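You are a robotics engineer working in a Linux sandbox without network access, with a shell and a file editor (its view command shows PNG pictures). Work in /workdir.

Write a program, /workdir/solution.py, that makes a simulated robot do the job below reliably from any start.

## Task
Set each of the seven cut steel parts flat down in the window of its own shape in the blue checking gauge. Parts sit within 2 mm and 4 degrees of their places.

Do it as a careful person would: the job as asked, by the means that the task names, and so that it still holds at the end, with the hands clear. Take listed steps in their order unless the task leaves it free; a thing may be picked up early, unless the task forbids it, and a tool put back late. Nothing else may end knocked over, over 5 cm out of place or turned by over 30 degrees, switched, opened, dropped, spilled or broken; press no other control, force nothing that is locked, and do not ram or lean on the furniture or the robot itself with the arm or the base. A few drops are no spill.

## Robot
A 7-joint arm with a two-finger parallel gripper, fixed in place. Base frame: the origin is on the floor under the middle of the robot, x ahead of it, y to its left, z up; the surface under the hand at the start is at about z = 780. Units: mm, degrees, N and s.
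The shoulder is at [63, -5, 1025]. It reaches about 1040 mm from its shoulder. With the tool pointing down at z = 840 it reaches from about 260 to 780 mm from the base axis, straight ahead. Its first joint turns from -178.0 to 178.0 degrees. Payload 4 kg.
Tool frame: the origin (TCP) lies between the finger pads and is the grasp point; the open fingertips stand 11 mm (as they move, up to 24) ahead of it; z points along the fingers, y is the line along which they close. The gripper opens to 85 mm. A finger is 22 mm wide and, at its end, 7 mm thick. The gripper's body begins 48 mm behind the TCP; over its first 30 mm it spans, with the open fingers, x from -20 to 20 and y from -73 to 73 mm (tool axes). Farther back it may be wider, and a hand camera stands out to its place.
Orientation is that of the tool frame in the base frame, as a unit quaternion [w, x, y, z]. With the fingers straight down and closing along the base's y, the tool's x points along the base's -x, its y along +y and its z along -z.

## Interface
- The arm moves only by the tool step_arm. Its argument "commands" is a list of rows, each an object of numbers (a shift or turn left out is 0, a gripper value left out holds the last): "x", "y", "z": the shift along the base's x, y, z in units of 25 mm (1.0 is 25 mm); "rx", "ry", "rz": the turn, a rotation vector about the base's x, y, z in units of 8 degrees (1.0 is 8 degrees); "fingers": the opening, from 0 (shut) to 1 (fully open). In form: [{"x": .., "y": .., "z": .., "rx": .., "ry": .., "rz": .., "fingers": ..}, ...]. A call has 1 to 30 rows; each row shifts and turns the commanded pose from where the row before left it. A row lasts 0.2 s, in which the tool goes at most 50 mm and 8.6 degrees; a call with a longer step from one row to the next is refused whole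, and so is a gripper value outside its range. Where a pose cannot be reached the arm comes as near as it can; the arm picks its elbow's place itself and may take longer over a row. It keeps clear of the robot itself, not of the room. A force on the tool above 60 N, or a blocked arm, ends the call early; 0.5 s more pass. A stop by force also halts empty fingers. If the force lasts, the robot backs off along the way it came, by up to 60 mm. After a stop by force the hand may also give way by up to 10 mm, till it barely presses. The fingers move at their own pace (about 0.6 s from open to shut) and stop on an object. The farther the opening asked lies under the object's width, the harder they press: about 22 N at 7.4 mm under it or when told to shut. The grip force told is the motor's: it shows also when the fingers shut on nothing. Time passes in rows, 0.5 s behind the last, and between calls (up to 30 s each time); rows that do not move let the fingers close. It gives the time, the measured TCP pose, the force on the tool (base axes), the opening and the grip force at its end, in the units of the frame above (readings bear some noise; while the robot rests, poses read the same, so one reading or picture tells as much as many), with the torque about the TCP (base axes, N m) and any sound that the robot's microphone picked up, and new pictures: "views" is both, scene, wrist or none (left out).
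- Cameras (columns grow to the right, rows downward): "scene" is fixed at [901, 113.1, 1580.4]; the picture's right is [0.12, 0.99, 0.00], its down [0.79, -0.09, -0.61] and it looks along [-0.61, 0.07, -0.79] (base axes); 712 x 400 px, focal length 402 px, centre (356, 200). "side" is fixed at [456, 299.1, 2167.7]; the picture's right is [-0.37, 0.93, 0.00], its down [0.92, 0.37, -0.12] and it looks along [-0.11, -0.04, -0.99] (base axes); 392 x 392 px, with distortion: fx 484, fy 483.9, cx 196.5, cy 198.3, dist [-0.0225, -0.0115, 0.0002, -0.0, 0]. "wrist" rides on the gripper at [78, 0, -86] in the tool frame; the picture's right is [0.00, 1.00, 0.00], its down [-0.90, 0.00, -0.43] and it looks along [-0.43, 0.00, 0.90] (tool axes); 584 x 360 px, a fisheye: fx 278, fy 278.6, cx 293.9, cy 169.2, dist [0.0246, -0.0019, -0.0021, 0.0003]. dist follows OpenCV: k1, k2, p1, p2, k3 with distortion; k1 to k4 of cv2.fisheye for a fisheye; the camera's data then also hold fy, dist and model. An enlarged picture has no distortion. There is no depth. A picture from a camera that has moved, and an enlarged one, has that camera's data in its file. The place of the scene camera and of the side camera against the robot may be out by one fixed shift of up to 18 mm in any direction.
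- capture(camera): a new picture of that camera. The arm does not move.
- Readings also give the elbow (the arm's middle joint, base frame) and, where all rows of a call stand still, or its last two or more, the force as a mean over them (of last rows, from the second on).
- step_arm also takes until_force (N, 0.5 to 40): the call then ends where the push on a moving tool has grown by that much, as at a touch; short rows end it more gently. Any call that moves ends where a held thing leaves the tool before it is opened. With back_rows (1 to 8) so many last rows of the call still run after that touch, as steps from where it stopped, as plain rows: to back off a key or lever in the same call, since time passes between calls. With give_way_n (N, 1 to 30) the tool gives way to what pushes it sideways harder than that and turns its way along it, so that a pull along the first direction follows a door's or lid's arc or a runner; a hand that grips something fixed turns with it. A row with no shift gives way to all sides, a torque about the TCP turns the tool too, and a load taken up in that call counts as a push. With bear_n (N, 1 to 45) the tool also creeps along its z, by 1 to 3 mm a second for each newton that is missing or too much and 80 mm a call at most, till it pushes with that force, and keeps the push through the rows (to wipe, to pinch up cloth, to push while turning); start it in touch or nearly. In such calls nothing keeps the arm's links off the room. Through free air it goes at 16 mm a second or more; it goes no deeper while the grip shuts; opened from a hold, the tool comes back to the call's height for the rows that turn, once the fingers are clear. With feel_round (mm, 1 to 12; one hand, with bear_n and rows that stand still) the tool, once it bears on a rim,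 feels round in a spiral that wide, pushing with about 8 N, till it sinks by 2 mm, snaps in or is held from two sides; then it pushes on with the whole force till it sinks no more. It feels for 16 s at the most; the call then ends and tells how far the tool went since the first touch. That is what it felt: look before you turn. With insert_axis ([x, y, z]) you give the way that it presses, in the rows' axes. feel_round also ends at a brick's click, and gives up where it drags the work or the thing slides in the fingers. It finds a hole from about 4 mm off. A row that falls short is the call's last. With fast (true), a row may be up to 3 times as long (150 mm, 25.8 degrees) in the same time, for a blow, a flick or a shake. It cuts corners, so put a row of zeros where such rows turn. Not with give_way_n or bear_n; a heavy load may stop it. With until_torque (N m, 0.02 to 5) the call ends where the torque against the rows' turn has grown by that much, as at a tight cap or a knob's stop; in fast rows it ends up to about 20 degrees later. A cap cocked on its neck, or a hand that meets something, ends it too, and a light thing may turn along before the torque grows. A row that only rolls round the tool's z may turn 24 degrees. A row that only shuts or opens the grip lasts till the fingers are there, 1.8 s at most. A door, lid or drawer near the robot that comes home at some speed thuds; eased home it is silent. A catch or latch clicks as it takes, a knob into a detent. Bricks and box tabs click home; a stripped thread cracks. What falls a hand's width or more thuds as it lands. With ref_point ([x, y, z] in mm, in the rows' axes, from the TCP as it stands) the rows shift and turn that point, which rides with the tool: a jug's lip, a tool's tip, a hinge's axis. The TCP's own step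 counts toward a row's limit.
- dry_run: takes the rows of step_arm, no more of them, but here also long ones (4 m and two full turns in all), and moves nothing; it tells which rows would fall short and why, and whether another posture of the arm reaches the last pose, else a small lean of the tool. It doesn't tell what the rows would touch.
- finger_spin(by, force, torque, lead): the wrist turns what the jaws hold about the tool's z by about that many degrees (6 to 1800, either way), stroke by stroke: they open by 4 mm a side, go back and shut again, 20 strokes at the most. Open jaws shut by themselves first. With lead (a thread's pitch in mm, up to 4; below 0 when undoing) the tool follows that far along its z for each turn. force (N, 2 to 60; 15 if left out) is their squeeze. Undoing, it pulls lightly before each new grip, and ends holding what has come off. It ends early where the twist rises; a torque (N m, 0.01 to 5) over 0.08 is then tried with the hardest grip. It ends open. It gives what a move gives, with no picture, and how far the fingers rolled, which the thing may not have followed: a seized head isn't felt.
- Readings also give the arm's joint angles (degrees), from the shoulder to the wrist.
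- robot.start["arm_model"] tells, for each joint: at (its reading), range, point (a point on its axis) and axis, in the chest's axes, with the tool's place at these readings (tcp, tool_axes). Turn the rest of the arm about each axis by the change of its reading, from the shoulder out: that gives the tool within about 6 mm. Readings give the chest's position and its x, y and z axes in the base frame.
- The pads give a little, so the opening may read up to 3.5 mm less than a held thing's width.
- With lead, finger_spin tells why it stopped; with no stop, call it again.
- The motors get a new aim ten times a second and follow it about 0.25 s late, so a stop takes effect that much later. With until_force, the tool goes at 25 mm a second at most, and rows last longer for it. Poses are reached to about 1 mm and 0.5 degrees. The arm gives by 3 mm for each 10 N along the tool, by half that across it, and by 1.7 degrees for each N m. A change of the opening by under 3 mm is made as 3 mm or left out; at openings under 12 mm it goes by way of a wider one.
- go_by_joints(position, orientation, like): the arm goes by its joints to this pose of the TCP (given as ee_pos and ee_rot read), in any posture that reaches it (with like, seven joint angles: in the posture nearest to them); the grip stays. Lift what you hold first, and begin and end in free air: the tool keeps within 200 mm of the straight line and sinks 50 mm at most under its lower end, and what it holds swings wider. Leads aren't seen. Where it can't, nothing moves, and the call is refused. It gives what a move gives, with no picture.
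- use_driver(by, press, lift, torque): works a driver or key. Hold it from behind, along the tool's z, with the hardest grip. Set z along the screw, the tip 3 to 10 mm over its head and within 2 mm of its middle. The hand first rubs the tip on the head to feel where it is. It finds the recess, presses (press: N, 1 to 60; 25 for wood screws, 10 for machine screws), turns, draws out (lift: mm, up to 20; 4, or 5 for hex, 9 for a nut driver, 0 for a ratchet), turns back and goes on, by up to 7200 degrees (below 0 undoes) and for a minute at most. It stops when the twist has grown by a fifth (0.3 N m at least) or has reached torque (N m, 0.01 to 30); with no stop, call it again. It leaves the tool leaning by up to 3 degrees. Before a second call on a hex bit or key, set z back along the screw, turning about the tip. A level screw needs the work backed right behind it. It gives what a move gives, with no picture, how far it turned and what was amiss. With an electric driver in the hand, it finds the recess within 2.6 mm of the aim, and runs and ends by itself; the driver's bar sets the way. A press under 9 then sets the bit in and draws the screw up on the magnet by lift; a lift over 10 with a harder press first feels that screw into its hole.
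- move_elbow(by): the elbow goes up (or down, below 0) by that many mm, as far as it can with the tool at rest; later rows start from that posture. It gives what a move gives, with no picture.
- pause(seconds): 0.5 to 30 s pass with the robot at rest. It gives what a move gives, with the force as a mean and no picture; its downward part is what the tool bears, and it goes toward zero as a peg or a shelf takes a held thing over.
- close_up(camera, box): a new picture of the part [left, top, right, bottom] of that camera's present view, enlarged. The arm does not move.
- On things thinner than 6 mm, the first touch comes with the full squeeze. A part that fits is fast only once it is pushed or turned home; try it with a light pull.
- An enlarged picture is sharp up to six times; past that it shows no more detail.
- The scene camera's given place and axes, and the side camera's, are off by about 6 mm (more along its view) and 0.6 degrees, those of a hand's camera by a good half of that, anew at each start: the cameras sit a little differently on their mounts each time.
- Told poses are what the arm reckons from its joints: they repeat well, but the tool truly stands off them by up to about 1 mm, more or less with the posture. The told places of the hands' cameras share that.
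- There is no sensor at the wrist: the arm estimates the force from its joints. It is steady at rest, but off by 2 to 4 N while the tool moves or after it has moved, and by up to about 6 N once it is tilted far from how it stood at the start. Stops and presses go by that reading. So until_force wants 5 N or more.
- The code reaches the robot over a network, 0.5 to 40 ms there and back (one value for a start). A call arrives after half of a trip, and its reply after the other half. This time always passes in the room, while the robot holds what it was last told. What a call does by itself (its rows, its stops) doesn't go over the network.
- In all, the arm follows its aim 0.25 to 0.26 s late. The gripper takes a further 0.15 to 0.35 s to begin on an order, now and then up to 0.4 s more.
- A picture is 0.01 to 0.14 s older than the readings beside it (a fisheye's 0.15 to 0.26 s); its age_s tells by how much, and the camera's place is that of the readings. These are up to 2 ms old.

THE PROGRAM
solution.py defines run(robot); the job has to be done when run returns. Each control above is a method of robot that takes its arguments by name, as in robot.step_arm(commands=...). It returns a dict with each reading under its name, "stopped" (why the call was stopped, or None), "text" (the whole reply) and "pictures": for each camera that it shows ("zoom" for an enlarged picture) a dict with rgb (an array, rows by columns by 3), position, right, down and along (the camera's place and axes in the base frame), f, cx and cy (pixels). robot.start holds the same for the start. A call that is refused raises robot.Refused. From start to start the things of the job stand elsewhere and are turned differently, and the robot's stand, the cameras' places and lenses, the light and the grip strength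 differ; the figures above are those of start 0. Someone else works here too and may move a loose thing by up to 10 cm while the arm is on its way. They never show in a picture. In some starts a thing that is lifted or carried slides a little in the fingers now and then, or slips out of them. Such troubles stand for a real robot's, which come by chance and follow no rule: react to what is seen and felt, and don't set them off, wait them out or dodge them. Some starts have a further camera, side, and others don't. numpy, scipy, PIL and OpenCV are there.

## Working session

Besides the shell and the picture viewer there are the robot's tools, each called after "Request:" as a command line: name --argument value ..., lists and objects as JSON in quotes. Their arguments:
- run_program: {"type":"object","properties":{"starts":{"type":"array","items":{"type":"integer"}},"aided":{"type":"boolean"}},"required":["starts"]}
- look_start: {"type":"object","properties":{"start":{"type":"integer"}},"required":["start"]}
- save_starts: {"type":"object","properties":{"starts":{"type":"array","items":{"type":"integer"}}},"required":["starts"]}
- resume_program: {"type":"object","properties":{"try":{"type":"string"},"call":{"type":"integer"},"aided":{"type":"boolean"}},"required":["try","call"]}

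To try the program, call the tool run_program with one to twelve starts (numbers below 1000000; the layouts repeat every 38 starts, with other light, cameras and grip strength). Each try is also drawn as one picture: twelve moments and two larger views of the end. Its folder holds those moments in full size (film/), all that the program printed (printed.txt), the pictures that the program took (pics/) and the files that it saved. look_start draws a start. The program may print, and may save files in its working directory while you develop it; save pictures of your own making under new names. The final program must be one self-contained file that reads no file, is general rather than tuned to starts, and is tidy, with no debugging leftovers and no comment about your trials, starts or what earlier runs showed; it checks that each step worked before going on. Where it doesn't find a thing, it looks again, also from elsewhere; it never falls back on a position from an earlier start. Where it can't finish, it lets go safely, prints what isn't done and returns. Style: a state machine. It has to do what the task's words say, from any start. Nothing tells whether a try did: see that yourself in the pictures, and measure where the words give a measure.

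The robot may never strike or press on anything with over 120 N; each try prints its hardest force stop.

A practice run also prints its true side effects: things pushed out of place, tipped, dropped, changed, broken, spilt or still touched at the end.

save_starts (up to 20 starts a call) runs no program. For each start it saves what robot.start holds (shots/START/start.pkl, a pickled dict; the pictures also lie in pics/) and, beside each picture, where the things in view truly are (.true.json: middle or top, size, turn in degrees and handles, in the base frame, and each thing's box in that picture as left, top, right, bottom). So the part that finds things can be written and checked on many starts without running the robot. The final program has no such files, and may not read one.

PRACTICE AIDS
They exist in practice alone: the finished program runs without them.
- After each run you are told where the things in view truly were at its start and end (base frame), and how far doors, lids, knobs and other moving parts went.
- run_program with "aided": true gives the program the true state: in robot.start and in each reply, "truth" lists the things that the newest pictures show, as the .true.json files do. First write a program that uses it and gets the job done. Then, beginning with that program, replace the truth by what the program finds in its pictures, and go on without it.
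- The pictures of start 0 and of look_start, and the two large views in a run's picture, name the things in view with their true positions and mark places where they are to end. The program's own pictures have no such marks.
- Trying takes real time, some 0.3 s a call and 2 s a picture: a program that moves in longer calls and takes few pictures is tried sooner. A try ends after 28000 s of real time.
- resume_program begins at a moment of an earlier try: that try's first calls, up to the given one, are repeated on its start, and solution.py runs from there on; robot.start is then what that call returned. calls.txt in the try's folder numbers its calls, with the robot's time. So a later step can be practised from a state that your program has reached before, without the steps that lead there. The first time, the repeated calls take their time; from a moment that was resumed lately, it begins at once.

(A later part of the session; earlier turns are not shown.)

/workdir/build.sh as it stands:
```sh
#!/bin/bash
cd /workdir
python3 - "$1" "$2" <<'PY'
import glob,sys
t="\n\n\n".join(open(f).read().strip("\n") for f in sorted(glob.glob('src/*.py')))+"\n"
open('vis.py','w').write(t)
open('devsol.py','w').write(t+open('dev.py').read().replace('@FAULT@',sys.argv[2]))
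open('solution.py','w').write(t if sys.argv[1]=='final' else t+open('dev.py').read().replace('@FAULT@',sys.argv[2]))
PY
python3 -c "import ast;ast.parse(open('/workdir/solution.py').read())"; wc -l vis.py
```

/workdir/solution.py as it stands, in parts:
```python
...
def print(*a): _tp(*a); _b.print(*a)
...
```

View /workdir/runs/016_start78/film.png

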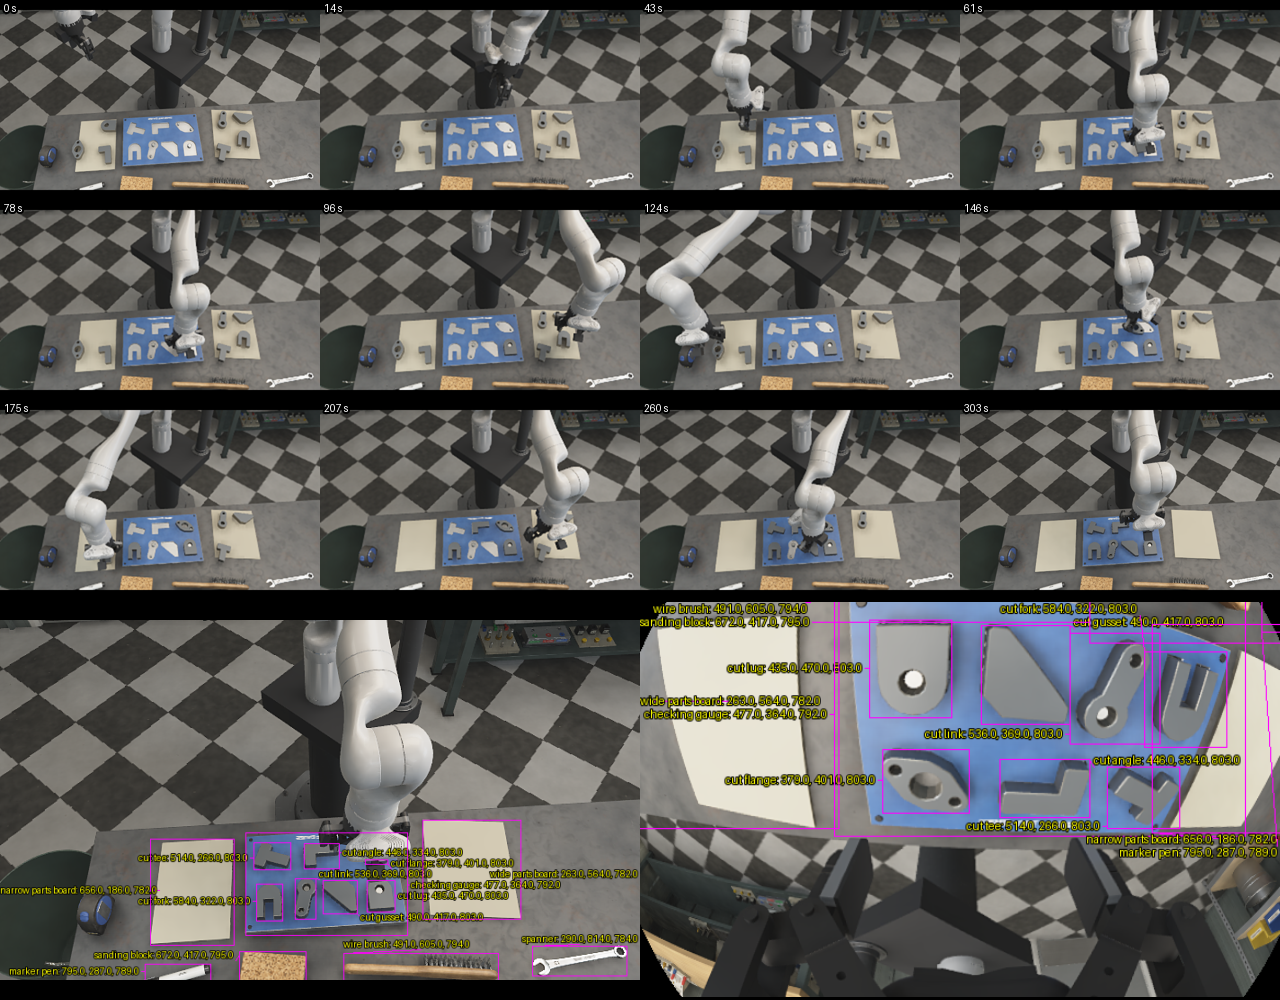

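```bash
cd /workdir && ./build.sh final && grep -n -i -E 'open\(|pickle|truth|debug|INJECT|trial|start [0-9]|todo' solution.py; sed -n '/^class Job/,$p' solution.py | sed -n '170,480p'; md5sum solution.py
```

```text
1348 vis.py

    def inspect(self):
        """Look closely at the part and at its neighbours."""
        bench, name = self.bench, self.name
        point = bench.parts[name][:3, 3]
        for twist in (0, 70):
            view = self.eye.look(point, 170, 110, twist)
            if view and self.note_parts(view, point, 100, thorough=True):
                return self.plan
        del bench.parts[name]
        self.last_seen = point
        return self.choose

    # ------------------------------------------------------------ picking up

    def plan(self):
        """Choose a grasp that suits the window too, or else one that suits a free spot."""
        bench, name = self.bench, self.name
        plan = (bench.plan(name, bench.seats(name), self.failures[name])
                or bench.plan(name, self.resting_places(), self.failures[name]))
        if not plan:
            print(f"There is no room to grasp the {name}.")
            return self.give_up if self.exhausted(("drag", name), 3) else self.drag
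        _, self.grasp, self.target = plan
        return self.approach

    def drag(self):
        """Put the fingertips on a hemmed-in part and draw it toward free space."""
        arm, bench, name = self.arm, self.bench, self.name
        level = shift(*bench.parts[name][:3, 3]) @ turn(z=yaw_of(bench.parts[name]))
        grasp = min((Grasp(SHAPES[name].grips[0], flip, 0, 8.0, -8.0) for flip in (0, 180)),
                    key=lambda grasp: abs(twist_of(level @ grasp.tool)))
        self.confirmed.clear()
        if arm.travel(raised(level @ grasp.tool, arm.free_z), grasp.opening):
            if not arm.move([level @ grasp.tool], speed=20.0, guarded=True):
                arm.drag(bench.way_out(name))
        return self.recover

    def resting_places(self):
        """Poses in which the part in work could be put down, clear of the others."""
        others = [pose for name, pose in self.bench.parts.items() if name != self.name]
        spots = [spot for spot in self.free_spots
                 if all(distance(spot, other) > 80.0 for other in others)]
        spots.sort(key=lambda spot: distance(spot, self.arm.pose))
        return [spot @ turn(z=yaw) for spot in spots[:4] for yaw in range(0, 360, 60)]

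    def approach(self):
        """Stand over the part with open fingers and make sure that it is still there."""
        arm, bench, name, grasp = self.arm, self.bench, self.name, self.grasp
        pose = bench.parts[name]
        over = pose @ shift(z=32.0) @ grasp.tool
        if not (arm.travel(raised(over, arm.free_z), grasp.opening)
                and arm.move([over], speed=25.0, guarded=True, rest=3)):
            self.failures[name].append(grasp.key)
            return self.recover
        fit = fit_part(name, pose, self.eye.snap(pose[:3, 3], 55), (6, 6, 4, 4, 4, 4), WIDE_REACHES)
        if not fit.good(0.7, 0.4) or distance(fit.pose, pose) > 8.0:
            self.failures[name].append(grasp.key)
            return self.choose
        if self.note_if_seated(fit.pose):
            return self.choose
        if bench.hand_cost(name, fit.pose @ grasp.tool, grasp.width, grasp.opening) < np.inf:
            return self.grip
        return self.give_up if self.exhausted(name, MOST_TRIES) else self.plan

    def grip(self):
        """Go down round the part and shut the fingers; their opening has to be its width."""
        arm, name, grasp = self.arm, self.name, self.grasp
        pose = self.bench.parts[name]
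        self.confirmed.clear()
        way = [pose @ shift(z=GRIP_DEPTH + 8.0) @ grasp.tool, pose @ grasp.tool]
        if arm.move(way, speed=25.0, guarded=True, rest=1):
            arm.set_fingers(0.0)
            if abs(arm.opening - grasp.width) < 4.0:
                self.held = inverse(arm.pose) @ pose
                self.held[1, 3] = inverse(grasp.tool)[1, 3]
                return self.lift
            arm.set_fingers(grasp.opening)
        print(f"The fingers did not get a hold on the {name}.")
        self.failures[name].append(grasp.key)
        return self.recover

    def lift(self):
        """Raise the part over its neighbours, and see how it lies in the fingers."""
        bench, name = self.bench, self.name
        pose = bench.parts[name]
        if tilt_of(pose) < 3.0 and bench.gauge_clearance(pose[None, :3, 3])[0] > 50.0:
            self.free_spots.append(shift(*pose[:3, 3]))
        lowest = apply(pose, SHAPES[name].corners)[:, 2].min()
        self.arm.rise(max(bench.carry_z(name) - lowest, 12.0), speed=60.0)
        if not self.holding():
            return self.dropped
        return self.carry if self.measure_held() else self.put_down

    def holding(self):
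        """Whether the part is still between the fingers; if so, its pose is brought up to date."""
        self.bench.parts[self.name] = self.arm.pose @ self.held
        return self.arm.opening > self.grasp.width - 6.0 and "left" not in (self.arm.stopped or "")

    def measure_held(self):
        """See how the part lies in the fingers, for it may slide; tells whether it was made out."""
        name = self.name
        view = self.eye.snap((self.arm.pose @ self.held)[:3, 3], 52)
        pose = view.tool @ self.held
        fit = fit_part(name, pose, view, (4, 4, 3, 3, 3, 3))
        pads = view.tool @ shift(z=fingertip(self.grasp.width) - SHALLOW_DEPTH)
        for tip, along, down in itertools.product((0, 12, -12, 24, -24), (0, 6, -6), (0, 5)):
            if fit.good(0.88, 0.4):
                break
            slid = pads @ shift(x=along, z=down) @ turn(y=tip) @ inverse(pads) @ pose
            other = fit_part(name, slid, view, (8, 8, 4, 5, 5, 5), WIDE_REACHES)
            if other.good(fit.support + 0.03, 0.4):
                fit = other
        if fit.good(0.7, 0.4):
            self.held = inverse(view.tool) @ fit.pose
            self.bench.parts[name] = fit.pose
        return fit.good(0.7, 0.4)

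    # ------------------------------------------------------------ setting down

    def tool_for(self, pose):
        """The tool's pose that brings the held part to a pose."""
        tools = [pose @ symmetry @ inverse(self.held) for symmetry in SHAPES[self.name].symmetries]
        return min(tools, key=lambda tool: angle_between(tool, pose @ self.grasp.tool))

    def carry_over(self, target):
        """Take the held part, level and clear of all others, to over a pose."""
        arm, z = self.arm, self.bench.carry_z(self.name)
        lowest = apply(arm.pose @ self.held, SHAPES[self.name].corners)[:, 2].min()
        way = [shift(z=max(0.0, z - lowest - 2.0)) @ arm.aim,
               self.tool_for(raised(target, z + THICKNESS))]
        return arm.move(way, CARRY_SPEED, rest=3)

    def carry(self):
        """Take the part to its window, unless the grasp only suits a free spot."""
        if not self.bench.is_seated(self.name, self.target):
            return self.put_aside
        arrived = self.carry_over(self.target)
        if not self.holding():
            return self.dropped
        return self.line_up if arrived else self.put_aside

    def line_up(self):
        """Bring the part level and just over its window, as the camera sees the two."""
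        arm, bench, name = self.arm, self.bench, self.name
        gauge = self.gauge_in(self.eye.snap(self.target[:3, 3], 130))
        if gauge is None:
            print("The gauge is not where it was.")
            bench.stale = True
            return self.put_aside
        if distance(gauge, bench.gauge) > 1.5 or angle_between(gauge, bench.gauge) > 0.5:
            bench.set_gauge(gauge)
        self.target = bench.nearest_seat(name, self.target, gauge)
        for step in range(5):
            if not self.measure_held():
                break
            beside, height = bench.seat_error(name, shift(z=-HOVER) @ bench.parts[name], gauge)
            if height < 2.0 and beside < 0.6 + 0.2 * step:
                return self.insert
            hover = self.tool_for(shift(z=HOVER) @ self.target)
            if reach_margin(hover) < 0:
                break
            arm.move([raised(hover, arm.aim[2, 3]), hover], speed=25.0, guarded=True, rest=3)
            if not self.holding():
                return self.dropped
            if arm.stopped:
                break
        return self.put_aside

    def insert(self):
        """Lower the part until it bears; if that is on the rim, feel for the window."""
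        arm, bench, name = self.arm, self.bench, self.name
        for feeling in (False, True):
            if feeling:
                arm.feel_round(3)
            else:
                arm.move([shift(z=-HOVER - 6.0) @ arm.aim], speed=10.0, guarded=True, rest=0)
            if not self.holding():
                return self.dropped
            if self.measure_held():
                underside = apply(bench.parts[name], at_height(SHAPES[name].outline, -THICKNESS))
                if underside[:, 2].max() < bench.gauge[2, 3] - 2.0:
                    return self.release
        print(f"The {name} has not gone into its window.")
        arm.rise(self.target[2, 3] + HOVER - bench.parts[name][2, 3], speed=40.0)
        if not self.holding():
            return self.dropped
        second_miss = self.exhausted(("insert", name, self.tries[name]), 1)
        return self.put_aside if second_miss else self.line_up

    def let_go(self):
        self.arm.set_fingers(self.grasp.release)
        self.held = None
        self.arm.move([shift(z=45.0) @ self.arm.aim], speed=60.0, rest=3)

    def release(self):
        """Let go, and see that the part sits in its window."""
        self.let_go()
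        pose = self.bench.parts[self.name]
        fit = fit_part(self.name, pose, self.eye.snap(pose[:3, 3], 55), (3, 3, 3, 3, 3, 3))
        if fit.good(0.7, 0.4):
            self.note_if_seated(fit.pose)
        return self.choose

    def note_if_seated(self, pose):
        """Take note of a close look at the part in work; tells whether it sits in its window."""
        bench, name = self.bench, self.name
        bench.parts[name] = pose
        if bench.is_seated(name, pose):
            print(f"The {name} is in its window.")
            bench.seated.add(name)
            self.confirmed.add(name)
        return name in bench.seated

    # ------------------------------------------------------------ when things go wrong

    def dropped(self):
        """Expect a part that has slipped out on the bench, under where it was last held."""
        bench, name = self.bench, self.name
        print(f"The {name} has slipped from the fingers.")
        pose = bench.parts[name]
        bench.parts[name] = shift(*pose[:2, 3], bench.z + THICKNESS) @ turn(z=yaw_of(pose))
        self.held = None
        return self.recover

    def put_aside(self):
        """Take the held part to a free spot and put it down there."""
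        arm, bench, name, grasp = self.arm, self.bench, self.name, self.grasp
        costs = [(bench.hand_cost(name, self.tool_for(place), grasp.width, grasp.release)
                  + distance(place, arm.pose) / 100.0, k, place)
                 for k, place in enumerate(self.resting_places())]
        if costs and min(costs)[0] < np.inf:
            self.carry_over(min(costs)[2])
        return self.put_down

    def put_down(self):
        """Put the held part straight down, to be grasped anew."""
        self.failures[self.name].append(self.grasp.key)
        self.lower_and_let_go()
        return self.find_gauge if self.bench.stale else self.choose

    def lower_and_let_go(self):
        arm, bench, name = self.arm, self.bench, self.name
        print(f"Putting the {name} down.")
        if self.holding():
            fall = bench.parts[name][2, 3] - THICKNESS - bench.z
            arm.move([shift(z=-fall - 6.0) @ arm.aim], speed=15.0, guarded=True, rest=0)
            self.holding()
        self.let_go()

    def give_up(self):
        """Leave the part in work where it is, and go on with the others."""
        self.tries[self.name] = MOST_TRIES
        return self.choose

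    def recover(self):
        """Free the hand and take it up, then go on."""
        if self.held is not None:
            return self.put_aside
        self.arm.move([raised(self.arm.aim, self.arm.free_z)], speed=100.0)
        return self.choose if self.bench.gauge is not None else self.find_gauge

    # ------------------------------------------------------------ the end

    def check_all(self):
        """Look over the gauge once more; a part that may have stirred is taken in hand again."""
        bench = self.bench
        for x in (-70.0, 70.0):
            doubtful = bench.seated - self.confirmed
            point = apply(bench.gauge, np.array([x, 0.0, 0.0]))
            view = self.eye.look(point, 220, 140, slant=-25.0) if doubtful else None
            for name in doubtful if view else []:
                fit = fit_part(name, bench.parts[name], view, (0.1, 0.1, 3, 3, 3, 0.1))
                if fit.good(0.75, 0.6) and bench.seat_error(name, fit.pose)[0] < 2.2:
                    self.confirmed.add(name)
        if bench.seated <= self.confirmed:
            return self.finish
        bench.seated &= self.confirmed
        return self.choose

    def finish(self):
        """Take the empty hand clear of the work, and tell how it stands."""
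        try:
            if self.held is not None:
                self.lower_and_let_go()
            self.arm.move([raised(self.arm.aim, self.arm.free_z + 50.0)])
        except self.robot.Refused as refusal:
            print(f"A call was refused: {refusal}")
        left = [name for name in SHAPES if name not in self.bench.seated]
        print(f"Not in the gauge: {', '.join(left)}." if left else "All parts are in the gauge.")


def run(robot):
    Job(robot).run()
e98873b653999ed508e6c8faef123669  solution.py
```

Request:
run_program --starts '[129,130,131,132,133,134,135,136,137,138,139,140]'

```text
start 129: the program ran to its end; ended at 244 s after 159 calls; force stops 0; side effects: none; picture: runs/017_start129/film.png
truly, at the start (base frame, mm): cut lug middle [670.0, 91.0, 795.0], turned -132.0 degrees; cut gusset middle [236.0, 474.0, 795.0], turned -137.0 degrees; cut angle middle [704.0, 194.0, 795.0], turned -47.0 degrees; cut tee middle [387.0, 506.0, 795.0], turned 125.0 degrees; cut flange middle [805.0, 159.0, 795.0], turned 46.0 degrees; cut link middle [307.0, 410.0, 795.0], turned -30.0 degrees; cut fork middle [324.0, 556.0, 795.0], turned -37.0 degrees
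truly, at the end (base frame, mm): cut lug middle [470.0, 435.0, 803.0], turned 135.0 degrees; cut gusset middle [525.0, 381.0, 803.0], turned -45.0 degrees; cut angle middle [482.0, 298.0, 803.0], turned 45.0 degrees; cut tee middle [549.0, 231.0, 803.0], turned -155.0 degrees; cut flange middle [414.0, 366.0, 803.0], turned -165.0 degrees; cut link middle [571.0, 334.0, 803.0], turned -60.0 degrees; cut fork middle [620.0, 288.0, 803.0], turned -45.0 degrees; checking gauge middle [513.0, 329.0, 792.0], turned -45.0 degrees; wide parts board middle [317.0, 489.0, 782.0], turned -45.0 degrees; wire brush middle [526.0, 570.0, 794.0], turned 128.0 degrees; sanding block middle [707.0, 382.0, 795.0], turned -53.0 degrees; narrow parts board middle [697.0, 155.0, 782.0], turned -51.0 degrees; marker pen middle [831.0, 251.0, 789.0], turned -33.0 degrees; near right strap middle [789.0, 607.0, 805.0], turned to -0.0 degrees (shut 0.0, open 50.0); near right strap nut middle [816.0, 606.0, 812.0], turned -45.0 degrees; spanner middle [325.0, 778.0, 784.0], turned -39.0 degrees
truly, parts that move: near right strap turns from 0 (shut) to 50 (open) degrees: -0 at the start, -0 to -0 on the way, -0 at the end; near left strap turns from 0 (shut) to 50 (open) degrees: 0 at the start, 0 to 0 on the way, 0 at the end
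The lug is in its window.
The link is in its window.
The fork is in its window.
The tee is in its window.
The gusset is in its window.
The angle is in its window.
The flange is in its window.
All parts are in the gauge.

start 130: the program ran to its end; ended at 274 s after 168 calls; force stops 0; side effects: none; picture: runs/017_start130/film.png
truly, at the start (base frame, mm): cut lug middle [611.0, 163.0, 795.0], turned -26.0 degrees; cut gusset middle [141.0, 557.0, 795.0], turned -176.0 degrees; cut angle middle [640.0, 288.0, 795.0], turned 104.0 degrees; cut tee middle [353.0, 606.0, 795.0], turned -103.0 degrees; cut flange middle [697.0, 203.0, 795.0], turned -2.0 degrees; cut link middle [243.0, 517.0, 795.0], turned 119.0 degrees; cut fork middle [267.0, 682.0, 795.0], turned -58.0 degrees; narrow parts board middle [641.0, 228.0, 782.0], turned -50.0 degrees; tape measure middle [774.0, 131.0, 813.0], turned 35.0 degrees
truly, at the end (base frame, mm): cut lug middle [400.0, 506.0, 803.0], turned 135.0 degrees; cut gusset middle [454.0, 452.0, 803.0], turned -44.0 degrees; cut angle middle [411.0, 369.0, 803.0], turned 45.0 degrees; cut tee middle [479.0, 301.0, 803.0], turned -155.0 degrees; cut flange middle [343.0, 436.0, 803.0], turned 15.0 degrees; cut link middle [500.0, 404.0, 803.0], turned -61.0 degrees; cut fork middle [549.0, 358.0, 803.0], turned -45.0 degrees; checking gauge middle [442.0, 400.0, 792.0], turned -45.0 degrees; wide parts board middle [256.0, 584.0, 782.0], turned -51.0 degrees; wire brush middle [455.0, 640.0, 794.0], turned 128.0 degrees; sanding block middle [636.0, 453.0, 795.0], turned -53.0 degrees; narrow parts board middle [641.0, 228.0, 782.0], turned -50.0 degrees; marker pen middle [760.0, 322.0, 789.0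], turned -33.0 degrees; near right strap middle [719.0, 678.0, 805.0], turned to -0.0 degrees (shut 0.0, open 50.0); near right strap nut middle [746.0, 677.0, 812.0], turned -45.0 degrees; spanner middle [255.0, 849.0, 784.0], turned -39.0 degrees
truly, parts that move: near right strap turns from 0 (shut) to 50 (open) degrees: -0 at the start, -0 to -0 on the way, -0 at the end; near left strap turns from 0 (shut) to 50 (open) degrees: 0 at the start, 0 to 0 on the way, 0 at the end
The lug is in its window.
The angle is in its window.
The flange is in its window.
The link is in its window.
The gusset is in its window.
The tee is in its window.
The fork is in its window.
All parts are in the gauge.

start 131: the program ran to its end; ended at 259 s after 166 calls; force stops 0; side effects: none; picture: runs/017_start131/film.png
truly, at the start (base frame, mm): cut lug middle [634.0, 93.0, 795.0], turned 3.0 degrees; cut gusset middle [211.0, 573.0, 795.0], turned 32.0 degrees; cut angle middle [656.0, 229.0, 795.0], turned -37.0 degrees; cut tee middle [352.0, 568.0, 795.0], turned -69.0 degrees; cut flange middle [725.0, 168.0, 795.0], turned 170.0 degrees; cut link middle [257.0, 496.0, 795.0], turned 112.0 degrees; cut fork middle [308.0, 652.0, 795.0], turned 163.0 degrees; checking gauge middle [477.0, 364.0, 792.0], turned -45.0 degrees; narrow parts board middle [649.0, 166.0, 782.0], turned -41.0 degrees; sanding block middle [672.0, 417.0, 795.0], turned -53.0 degrees
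truly, at the end (base frame, mm): cut lug middle [436.0, 471.0, 803.0], turned 135.0 degrees; cut gusset middle [490.0, 416.0, 803.0], turned -44.0 degrees; cut angle middle [446.0, 334.0, 803.0], turned 45.0 degrees; cut tee middle [514.0, 266.0, 803.0], turned -155.0 degrees; cut flange middle [378.0, 402.0, 803.0], turned -165.0 degrees; cut link middle [536.0, 369.0, 803.0], turned -60.0 degrees; cut fork middle [584.0, 323.0, 803.0], turned -45.0 degrees; checking gauge middle [477.0, 364.0, 792.0], turned -45.0 degrees; wide parts board middle [278.0, 561.0, 782.0], turned -58.0 degrees; wire brush middle [491.0, 605.0, 794.0], turned 128.0 degrees; sanding block middle [672.0, 417.0, 795.0], turned -53.0 degrees; narrow parts board middle [649.0, 166.0, 782.0], turned -41.0 degrees; near right strap middle [754.0, 643.0, 805.0], turned to -0.0 degrees (shut 0.0, open 50.0); marker pen middle [795.0, 287.0, 789.0], turned -33.0 degrees; near right strap nut middle [781.0, 642.0, 812.0], turned -45.0 degrees; spanner middle [290.0, 814.0, 784.0], turned -39.0 degrees
truly, parts that move: near right strap turns from 0 (shut) to 50 (open) degrees: -0 at the start, -0 to -0 on the way, -0 at the end; near left strap turns from 0 (shut) to 50 (open) degrees: 0 at the start, 0 to 0 on the way, 0 at the end
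The lug is in its window.
The angle is in its window.
The flange is in its window.
The gusset is in its window.
The tee is in its window.
The link is in its window.
The fork has slipped from the fingers.
The fork is in its window.
All parts are in the gauge.

start 132: the program ran to its end; ended at 247 s after 163 calls; force stops 0; side effects: none; picture: runs/017_start132/film.png
truly, at the start (base frame, mm): cut lug middle [632.0, 75.0, 795.0], turned 60.0 degrees; cut gusset middle [223.0, 514.0, 795.0], turned 17.0 degrees; cut angle middle [714.0, 204.0, 795.0], turned -42.0 degrees; cut tee middle [392.0, 523.0, 795.0], turned -50.0 degrees; cut flange middle [755.0, 115.0, 795.0], turned 46.0 degrees; cut link middle [337.0, 457.0, 795.0], turned -175.0 degrees; cut fork middle [321.0, 624.0, 795.0], turned 174.0 degrees; narrow parts board middle [702.0, 142.0, 782.0], turned -46.0 degrees
truly, at the end (base frame, mm): cut lug middle [471.0, 436.0, 803.0], turned 135.0 degrees; cut gusset middle [526.0, 381.0, 803.0], turned -45.0 degrees; cut angle middle [482.0, 298.0, 803.0], turned 45.0 degrees; cut tee middle [550.0, 230.0, 803.0], turned -155.0 degrees; cut flange middle [414.0, 366.0, 803.0], turned -165.0 degrees; cut link middle [571.0, 333.0, 803.0], turned -61.0 degrees; cut fork middle [619.0, 287.0, 803.0], turned -45.0 degrees; checking gauge middle [513.0, 329.0, 792.0], turned -45.0 degrees; wide parts board middle [325.0, 516.0, 782.0], turned -45.0 degrees; wire brush middle [526.0, 570.0, 794.0], turned 128.0 degrees; sanding block middle [707.0, 382.0, 795.0], turned -53.0 degrees; narrow parts board middle [703.0, 142.0, 782.0], turned -46.0 degrees; near right strap middle [790.0, 607.0, 805.0], turned to -0.0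 degrees (shut 0.0, open 50.0); marker pen middle [831.0, 251.0, 789.0], turned -33.0 degrees; near right strap nut middle [817.0, 606.0, 812.0], turned -45.0 degrees; spanner middle [326.0, 778.0, 784.0], turned -39.0 degrees
truly, parts that move: near right strap turns from 0 (shut) to 50 (open) degrees: -0 at the start, -0 to -0 on the way, -0 at the end; near left strap turns from 0 (shut) to 50 (open) degrees: 0 at the start, 0 to 0 on the way, 0 at the end
The lug is in its window.
The tee is in its window.
The gusset is in its window.
The link is in its window.
The angle is in its window.
The flange is in its window.
The fork is in its window.
All parts are in the gauge.

start 133: the program ran to its end; ended at 247 s after 157 calls; force stops 0; side effects: none; picture: runs/017_start133/film.png
truly, at the start (base frame, mm): cut lug middle [538.0, 115.0, 795.0], turned -62.0 degrees; cut gusset middle [98.0, 595.0, 795.0], turned 22.0 degrees; cut angle middle [570.0, 269.0, 795.0], turned -6.0 degrees; cut tee middle [249.0, 583.0, 795.0], turned -50.0 degrees; cut flange middle [662.0, 227.0, 795.0], turned 24.0 degrees; cut link middle [177.0, 508.0, 795.0], turned 125.0 degrees; cut fork middle [183.0, 656.0, 795.0], turned -4.0 degrees; checking gauge middle [371.0, 400.0, 792.0], turned -45.0 degrees; sanding block middle [566.0, 453.0, 795.0], turned -53.0 degrees; narrow parts board middle [570.0, 199.0, 782.0], turned -46.0 degrees; marker pen middle [689.0, 322.0, 789.0], turned -33.0 degrees; tape measure middle [704.0, 131.0, 813.0], turned 35.0 degrees; wire brush middle [385.0, 640.0, 794.0], turned 128.0 degrees
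truly, at the end (base frame, mm): cut lug middle [330.0, 506.0, 803.0], turned 135.0 degrees; cut gusset middle [384.0, 452.0, 803.0], turned -45.0 degrees; cut angle middle [340.0, 369.0, 803.0], turned 45.0 degrees; cut tee middle [408.0, 301.0, 803.0], turned -155.0 degrees; cut flange middle [273.0, 436.0, 803.0], turned -165.0 degrees; cut link middle [429.0, 403.0, 803.0], turned -60.0 degrees; cut fork middle [478.0, 358.0, 803.0], turned -45.0 degrees; checking gauge middle [371.0, 400.0, 792.0], turned -45.0 degrees; wide parts board middle [182.0, 576.0, 782.0], turned -45.0 degrees; wire brush middle [385.0, 640.0, 794.0], turned 128.0 degrees; sanding block middle [566.0, 453.0, 795.0], turned -53.0 degrees; narrow parts board middle [570.0, 199.0, 782.0], turned -46.0 degrees; near right strap middle [648.0, 678.0, 805.0], turned to -0.0 degrees (shut 0.0, open 50.0); marker pen middle [689.0, 322.0, 789.0], turned -33.0 degrees; spanner middle [184.0, 849.0, 784.0], turned -39.0 degrees
truly, parts that move: near right strap turns from 0 (shut) to 50 (open) degrees: -0 at the start, -0 to -0 on the way, -0 at the end; near left strap turns from 0 (shut) to 50 (open) degrees: 0 at the start, 0 to 0 on the way, 0 at the end
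The lug is in its window.
The fork is in its window.
The gusset is in its window.
The flange is in its window.
The angle is in its window.
The tee is in its window.
The link is in its window.
All parts are in the gauge.

start 134: the program ran to its end; ended at 243 s after 156 calls; force stops 0; side effects: none; picture: runs/017_start134/film.png
truly, at the start (base frame, mm): cut lug middle [665.0, 96.0, 795.0], turned 73.0 degrees; cut gusset middle [264.0, 478.0, 795.0], turned -72.0 degrees; cut angle middle [707.0, 180.0, 795.0], turned -51.0 degrees; cut tee middle [415.0, 507.0, 795.0], turned -46.0 degrees; cut flange middle [749.0, 30.0, 794.0], turned -23.0 degrees; cut link middle [349.0, 427.0, 795.0], turned 129.0 degrees; cut fork middle [334.0, 551.0, 795.0], turned -17.0 degrees; checking gauge middle [548.0, 294.0, 792.0], turned -45.0 degrees; narrow parts board middle [730.0, 115.0, 782.0], turned -49.0 degrees
truly, at the end (base frame, mm): cut lug middle [506.0, 400.0, 803.0], turned 135.0 degrees; cut gusset middle [561.0, 346.0, 803.0], turned -45.0 degrees; cut angle middle [517.0, 263.0, 803.0], turned 45.0 degrees; cut tee middle [585.0, 195.0, 803.0], turned -155.0 degrees; cut flange middle [449.0, 331.0, 803.0], turned 15.0 degrees; cut link middle [606.0, 298.0, 803.0], turned -61.0 degrees; cut fork middle [655.0, 252.0, 803.0], turned -45.0 degrees; checking gauge middle [548.0, 294.0, 792.0], turned -45.0 degrees; wide parts board middle [349.0, 495.0, 782.0], turned -41.0 degrees; wire brush middle [561.0, 535.0, 794.0], turned 128.0 degrees; sanding block middle [742.0, 347.0, 795.0], turned -53.0 degrees; narrow parts board middle [730.0, 115.0, 782.0], turned -49.0 degrees; marker pen middle [866.0, 216.0, 789.0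], turned -33.0 degrees; near right strap middle [825.0, 572.0, 805.0], turned to -0.0 degrees (shut 0.0, open 50.0); near right strap nut middle [852.0, 571.0, 812.0], turned -45.0 degrees; spanner middle [361.0, 743.0, 784.0], turned -39.0 degrees
truly, parts that move: near right strap turns from 0 (shut) to 50 (open) degrees: -0 at the start, -0 to -0 on the way, -0 at the end; near left strap turns from 0 (shut) to 50 (open) degrees: 0 at the start, 0 to 0 on the way, 0 at the end
The lug is in its window.
The fork is in its window.
The gusset is in its window.
The tee is in its window.
The angle is in its window.
The link is in its window.
The flange is in its window.
All parts are in the gauge.

start 135: the program ran to its end; ended at 249 s after 166 calls; force stops 0; side effects: none; picture: runs/017_start135/film.png
truly, at the start (base frame, mm): cut lug middle [636.0, 168.0, 795.0], turned -171.0 degrees; cut gusset middle [212.0, 569.0, 795.0], turned -91.0 degrees; cut angle middle [674.0, 262.0, 795.0], turned 16.0 degrees; cut tee middle [356.0, 559.0, 795.0], turned -50.0 degrees; cut flange middle [745.0, 171.0, 795.0], turned -142.0 degrees; cut link middle [295.0, 474.0, 795.0], turned -66.0 degrees; cut fork middle [297.0, 618.0, 795.0], turned -37.0 degrees; checking gauge middle [477.0, 364.0, 792.0], turned -45.0 degrees; wide parts board middle [290.0, 552.0, 782.0], turned -45.0 degrees; wire brush middle [491.0, 605.0, 794.0], turned 128.0 degrees; sanding block middle [672.0, 417.0, 795.0], turned -53.0 degrees
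truly, at the end (base frame, mm): cut lug middle [436.0, 470.0, 803.0], turned 135.0 degrees; cut gusset middle [490.0, 417.0, 803.0], turned -45.0 degrees; cut angle middle [446.0, 334.0, 803.0], turned 45.0 degrees; cut tee middle [514.0, 266.0, 803.0], turned -155.0 degrees; cut flange middle [379.0, 401.0, 803.0], turned 15.0 degrees; cut link middle [536.0, 368.0, 803.0], turned -60.0 degrees; cut fork middle [584.0, 323.0, 803.0], turned -45.0 degrees; checking gauge middle [477.0, 364.0, 792.0], turned -45.0 degrees; wide parts board middle [290.0, 552.0, 782.0], turned -45.0 degrees; wire brush middle [491.0, 605.0, 794.0], turned 128.0 degrees; sanding block middle [672.0, 417.0, 795.0], turned -53.0 degrees; narrow parts board middle [649.0, 179.0, 782.0], turned -48.0 degrees; marker pen middle [795.0, 286.0, 789.0], turned -33.0 degrees; near right strap middle [754.0, 642.0, 805.0], turned to -0.0 degrees (shut 0.0, open 50.0); near right strap nut middle [781.0, 641.0, 812.0], turned -45.0 degrees; spanner middle [290.0, 813.0, 784.0], turned -39.0 degrees
truly, parts that move: near right strap turns from 0 (shut) to 50 (open) degrees: -0 at the start, -0 to -0 on the way, -0 at the end; near left strap turns from 0 (shut) to 50 (open) degrees: 0 at the start, 0 to 0 on the way, 0 at the end
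The lug is in its window.
The fork is in its window.
The link is in its window.
The gusset is in its window.
The tee has slipped from the fingers.
The tee is in its window.
The angle is in its window.
The flange is in its window.
All parts are in the gauge.

start 136: the program ran to its end; ended at 262 s after 167 calls; force stops 0; side effects: none; picture: runs/017_start136/film.png
truly, at the start (base frame, mm): cut lug middle [693.0, -24.0, 795.0], turned 85.0 degrees; cut gusset middle [253.0, 435.0, 795.0], turned -158.0 degrees; cut angle middle [672.0, 125.0, 795.0], turned -39.0 degrees; cut tee middle [405.0, 483.0, 795.0], turned 38.0 degrees; cut flange middle [798.0, 114.0, 795.0], turned -122.0 degrees; cut link middle [304.0, 373.0, 795.0], turned 126.0 degrees; cut fork middle [321.0, 525.0, 795.0], turned 41.0 degrees; checking gauge middle [513.0, 258.0, 792.0], turned -45.0 degrees; narrow parts board middle [692.0, 79.0, 782.0], turned -45.0 degrees
truly, at the end (base frame, mm): cut lug middle [471.0, 364.0, 803.0], turned 135.0 degrees; cut gusset middle [525.0, 310.0, 803.0], turned -45.0 degrees; cut angle middle [481.0, 227.0, 803.0], turned 45.0 degrees; cut tee middle [550.0, 160.0, 803.0], turned -155.0 degrees; cut flange middle [413.0, 294.0, 803.0], turned 15.0 degrees; cut link middle [571.0, 263.0, 803.0], turned -60.0 degrees; cut fork middle [619.0, 217.0, 803.0], turned -45.0 degrees; checking gauge middle [513.0, 258.0, 792.0], turned -45.0 degrees; wide parts board middle [308.0, 441.0, 782.0], turned -44.0 degrees; wire brush middle [526.0, 499.0, 794.0], turned 128.0 degrees; sanding block middle [707.0, 311.0, 795.0], turned -53.0 degrees; narrow parts board middle [692.0, 79.0, 782.0], turned -45.0 degrees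; marker pen middle [831.0, 181.0, 789.0], turned -33.0 degrees; near right strap middle [789.0, 537.0, 805.0], turned to -0.0 degrees (shut 0.0, open 50.0); spanner middle [325.0, 707.0, 784.0], turned -39.0 degrees
truly, parts that move: near right strap turns from 0 (shut) to 50 (open) degrees: -0 at the start, -0 to -0 on the way, -0 at the end; near left strap turns from 0 (shut) to 50 (open) degrees: 0 at the start, 0 to 0 on the way, 0 at the end
The lug is in its window.
The fork is in its window.
The angle has slipped from the fingers.
The angle is in its window.
The gusset is in its window.
The tee is in its window.
The link is in its window.
The flange is in its window.
All parts are in the gauge.

start 137: the program ran to its end; ended at 247 s after 162 calls; force stops 0; side effects: none; picture: runs/017_start137/film.png
truly, at the start (base frame, mm): cut lug middle [627.0, 139.0, 795.0], turned 77.0 degrees; cut gusset middle [192.0, 578.0, 795.0], turned 45.0 degrees; cut angle middle [640.0, 259.0, 795.0], turned -34.0 degrees; cut tee middle [327.0, 587.0, 795.0], turned -50.0 degrees; cut flange middle [711.0, 243.0, 795.0], turned -49.0 degrees; cut link middle [243.0, 492.0, 795.0], turned -93.0 degrees; cut fork middle [268.0, 647.0, 795.0], turned -37.0 degrees; checking gauge middle [442.0, 400.0, 792.0], turned -45.0 degrees; narrow parts board middle [636.0, 196.0, 782.0], turned -38.0 degrees; sanding block middle [636.0, 453.0, 795.0], turned -53.0 degrees; marker pen middle [760.0, 322.0, 789.0], turned -33.0 degrees; wide parts board middle [260.0, 580.0, 782.0], turned -45.0 degrees; wire brush middle [455.0, 640.0, 794.0], turned 128.0 degrees; tape measure middle [774.0, 131.0, 813.0], turned 35.0 degrees
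truly, at the end (base frame, mm): cut lug middle [400.0, 506.0, 803.0], turned 135.0 degrees; cut gusset middle [455.0, 452.0, 803.0], turned -45.0 degrees; cut angle middle [411.0, 369.0, 803.0], turned 45.0 degrees; cut tee middle [479.0, 301.0, 803.0], turned -155.0 degrees; cut flange middle [344.0, 437.0, 803.0], turned 15.0 degrees; cut link middle [500.0, 404.0, 803.0], turned -60.0 degrees; cut fork middle [549.0, 359.0, 803.0], turned -45.0 degrees; checking gauge middle [442.0, 400.0, 792.0], turned -45.0 degrees; wide parts board middle [260.0, 580.0, 782.0], turned -45.0 degrees; wire brush middle [455.0, 640.0, 794.0], turned 128.0 degrees; sanding block middle [636.0, 453.0, 795.0], turned -53.0 degrees; narrow parts board middle [636.0, 196.0, 782.0], turned -38.0 degrees; marker pen middle [760.0, 322.0, 789.0], turned -33.0 degrees; near right strap middle [719.0, 678.0, 805.0], turned to -0.0 degrees (shut 0.0, open 50.0); near right strap nut middle [746.0, 677.0, 812.0], turned -45.0 degrees; spanner middle [255.0, 849.0, 784.0], turned -39.0 degrees
truly, parts that move: near right strap turns from 0 (shut) to 50 (open) degrees: -0 at the start, -0 to -0 on the way, -0 at the end; near left strap turns from 0 (shut) to 50 (open) degrees: 0 at the start, 0 to 0 on the way, 0 at the end
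The lug has slipped from the fingers.
The lug is in its window.
The fork is in its window.
The link is in its window.
The angle is in its window.
The flange is in its window.
The tee is in its window.
The gusset is in its window.
All parts are in the gauge.

start 138: the program ran to its end; ended at 281 s after 179 calls; force stops 0; side effects: none; picture: runs/017_start138/film.png
truly, at the start (base frame, mm): cut lug middle [507.0, 233.0, 795.0], turned -90.0 degrees; cut gusset middle [121.0, 584.0, 795.0], turned -157.0 degrees; cut angle middle [651.0, 242.0, 795.0], turned -109.0 degrees; cut tee middle [295.0, 626.0, 795.0], turned -55.0 degrees; cut flange middle [585.0, 157.0, 794.0], turned -94.0 degrees; cut link middle [216.0, 558.0, 795.0], turned 120.0 degrees; cut fork middle [262.0, 708.0, 795.0], turned 34.0 degrees; checking gauge middle [406.0, 435.0, 792.0], turned -45.0 degrees; narrow parts board middle [572.0, 254.0, 782.0], turned -48.0 degrees
truly, at the end (base frame, mm): cut lug middle [365.0, 541.0, 803.0], turned 135.0 degrees; cut gusset middle [419.0, 488.0, 803.0], turned -45.0 degrees; cut angle middle [375.0, 404.0, 803.0], turned 45.0 degrees; cut tee middle [443.0, 336.0, 803.0], turned -155.0 degrees; cut flange middle [308.0, 472.0, 803.0], turned 15.0 degrees; cut link middle [464.0, 439.0, 803.0], turned -60.0 degrees; cut fork middle [513.0, 394.0, 803.0], turned -45.0 degrees; checking gauge middle [406.0, 435.0, 792.0], turned -45.0 degrees; wide parts board middle [228.0, 625.0, 782.0], turned -50.0 degrees; wire brush middle [420.0, 676.0, 794.0], turned 128.0 degrees; sanding block middle [601.0, 488.0, 795.0], turned -53.0 degrees; narrow parts board middle [572.0, 254.0, 782.0], turned -48.0 degrees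; marker pen middle [725.0, 357.0, 789.0], turned -33.0 degrees; near right strap middle [683.0, 713.0, 805.0], turned to -0.0 degrees (shut 0.0, open 50.0); near right strap nut middle [710.0, 712.0, 812.0], turned -45.0 degrees; spanner middle [219.0, 884.0, 784.0], turned -39.0 degrees
truly, parts that move: near right strap turns from 0 (shut) to 50 (open) degrees: -0 at the start, -0 to -0 on the way, -0 at the end; near left strap turns from 0 (shut) to 50 (open) degrees: 0 at the start, 0 to 0 on the way, 0 at the end
The lug has slipped from the fingers.
The lug is in its window.
The flange is in its window.
The angle is in its window.
The tee is in its window.
The gusset has slipped from the fingers.
The gusset is in its window.
The link is in its window.
The fork is in its window.
All parts are in the gauge.

start 139: the program ran to its end; ended at 245 s after 156 calls; force stops 0; side effects: none; picture: runs/017_start139/film.png
truly, at the start (base frame, mm): cut lug middle [531.0, 134.0, 795.0], turned -32.0 degrees; cut gusset middle [151.0, 549.0, 795.0], turned 45.0 degrees; cut angle middle [572.0, 247.0, 795.0], turned -25.0 degrees; cut tee middle [276.0, 520.0, 795.0], turned -55.0 degrees; cut flange middle [705.0, 190.0, 794.0], turned 110.0 degrees; cut link middle [194.0, 472.0, 795.0], turned 124.0 degrees; cut fork middle [179.0, 625.0, 795.0], turned 30.0 degrees; narrow parts board middle [585.0, 185.0, 782.0], turned -45.0 degrees; tape measure middle [739.0, 96.0, 813.0], turned 35.0 degrees
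truly, at the end (base frame, mm): cut lug middle [364.0, 471.0, 803.0], turned 135.0 degrees; cut gusset middle [420.0, 417.0, 803.0], turned -45.0 degrees; cut angle middle [376.0, 334.0, 803.0], turned 45.0 degrees; cut tee middle [443.0, 266.0, 803.0], turned -155.0 degrees; cut flange middle [308.0, 401.0, 803.0], turned -165.0 degrees; cut link middle [464.0, 368.0, 803.0], turned -60.0 degrees; cut fork middle [513.0, 323.0, 803.0], turned -45.0 degrees; checking gauge middle [406.0, 364.0, 792.0], turned -45.0 degrees; wide parts board middle [219.0, 552.0, 782.0], turned -45.0 degrees; wire brush middle [420.0, 605.0, 794.0], turned 128.0 degrees; sanding block middle [601.0, 417.0, 795.0], turned -53.0 degrees; narrow parts board middle [585.0, 186.0, 782.0], turned -45.0 degrees; marker pen middle [725.0, 287.0, 789.0], turned -33.0 degrees; near right strap middle [683.0, 643.0, 805.0], turned to -0.0 degrees (shut 0.0, open 50.0); near right strap nut middle [710.0, 642.0, 812.0], turned -45.0 degrees; spanner middle [219.0, 813.0, 784.0], turned -39.0 degrees
truly, parts that move: near right strap turns from 0 (shut) to 50 (open) degrees: -0 at the start, -0 to -0 on the way, -0 at the end; near left strap turns from 0 (shut) to 50 (open) degrees: 0 at the start, 0 to 0 on the way, 0 at the end
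The lug is in its window.
The fork is in its window.
The angle is in its window.
The tee is in its window.
The gusset is in its window.
The link is in its window.
The flange is in its window.
All parts are in the gauge.

start 140: the program ran to its end; ended at 245 s after 159 calls; force stops 0; side effects: none; picture: runs/017_start140/film.png
truly, at the start (base frame, mm): cut lug middle [636.0, 27.0, 795.0], turned -60.0 degrees; cut gusset middle [175.0, 475.0, 795.0], turned 23.0 degrees; cut angle middle [667.0, 166.0, 795.0], turned -139.0 degrees; cut tee middle [358.0, 484.0, 795.0], turned -52.0 degrees; cut flange middle [733.0, 124.0, 795.0], turned -44.0 degrees; cut link middle [264.0, 441.0, 795.0], turned -47.0 degrees; cut fork middle [301.0, 545.0, 795.0], turned -39.0 degrees; narrow parts board middle [678.0, 115.0, 782.0], turned -38.0 degrees
truly, at the end (base frame, mm): cut lug middle [435.0, 401.0, 803.0], turned 135.0 degrees; cut gusset middle [489.0, 346.0, 803.0], turned -45.0 degrees; cut angle middle [446.0, 263.0, 803.0], turned 45.0 degrees; cut tee middle [514.0, 195.0, 803.0], turned -155.0 degrees; cut flange middle [378.0, 330.0, 803.0], turned 15.0 degrees; cut link middle [536.0, 298.0, 803.0], turned -60.0 degrees; cut fork middle [584.0, 252.0, 803.0], turned -45.0 degrees; checking gauge middle [477.0, 294.0, 792.0], turned -45.0 degrees; wide parts board middle [292.0, 479.0, 782.0], turned -47.0 degrees; wire brush middle [491.0, 535.0, 794.0], turned 128.0 degrees; sanding block middle [672.0, 347.0, 795.0], turned -53.0 degrees; narrow parts board middle [678.0, 115.0, 782.0], turned -38.0 degrees; marker pen middle [795.0, 216.0, 789.0], turned -33.0 degrees; near right strap middle [754.0, 572.0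, 805.0], turned to -0.0 degrees (shut 0.0, open 50.0); near right strap nut middle [781.0, 571.0, 812.0], turned -45.0 degrees; spanner middle [290.0, 743.0, 784.0], turned -39.0 degrees
truly, parts that move: near right strap turns from 0 (shut) to 50 (open) degrees: -0 at the start, -0 to -0 on the way, -0 at the end; near left strap turns from 0 (shut) to 50 (open) degrees: 0 at the start, 0 to 0 on the way, 0 at the end
The lug is in its window.
The link is in its window.
The fork is in its window.
The gusset is in its window.
The flange is in its window.
The tee is in its window.
The angle is in its window.
All parts are in the gauge.
```

```bash
cd /workdir && ls runs/017_start138 && ls shots | head -3 && python3 - <<'EOF'
import json,glob
f=sorted(glob.glob('shots/*/**/*.true.json',recursive=True))[0]
d=json.load(open(f)); print(f); print(json.dumps(d)[:1200])
EOF
md5sum solution.py
```

```text
calls.txt
film
film.png
pics
printed.txt
solution.py
0
1
10
shots/0/pics/000_scene.true.json
{"time_s": 0.0, "things": [{"name": "cut lug", "centre": [559.0, 123.0, 795.0], "size": [46.0, 61.0, 20.0], "yaw": -143.0, "tilt": 0, "foot_top_z": [785.0, 805.0], "box": [324, 294, 357, 327]}, {"name": "cut gusset", "centre": [112.0, 462.0, 795.0], "size": [60.0, 60.0, 20.0], "yaw": 20.0, "tilt": 0, "foot_top_z": [785.0, 805.0], "box": [430, 137, 447, 161]}, {"name": "cut angle", "centre": [563.0, 5.0, 795.0], "size": [46.0, 68.0, 20.0], "yaw": 154.0, "tilt": 0, "foot_top_z": [785.0, 805.0], "box": [260, 311, 301, 338]}, {"name": "cut tee", "centre": [280.0, 496.0, 795.0], "size": [50.0, 64.0, 20.0], "yaw": -50.0, "tilt": 0, "foot_top_z": [785.0, 805.0], "box": [459, 182, 488, 207]}, {"name": "cut flange", "centre": [632.0, 66.0, 795.0], "size": [42.0, 76.0, 20.0], "yaw": 124.0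, "tilt": 0, "foot_top_z": [785.0, 805.0], "box": [299, 334, 328, 369]}, {"name": "cut link", "centre": [185.0, 402.0, 795.0], "size": [36.0, 76.0, 20.0], "yaw": 132.0, "tilt": 0, "foot_top_z": [785.0, 805.0], "box": [415, 159, 441, 180]}, {"name": "cut fork", "centre": [190.0, 559.0, 795.0], "size": [46.0, 64.0, 20.0], "yaw": 0.0, "tilt": 0, "foot_top_z": [785.0, 805.0], "box": [472, 156, 499, 174]}, {"name
e98873b653999ed508e6c8faef123669  solution.py
```

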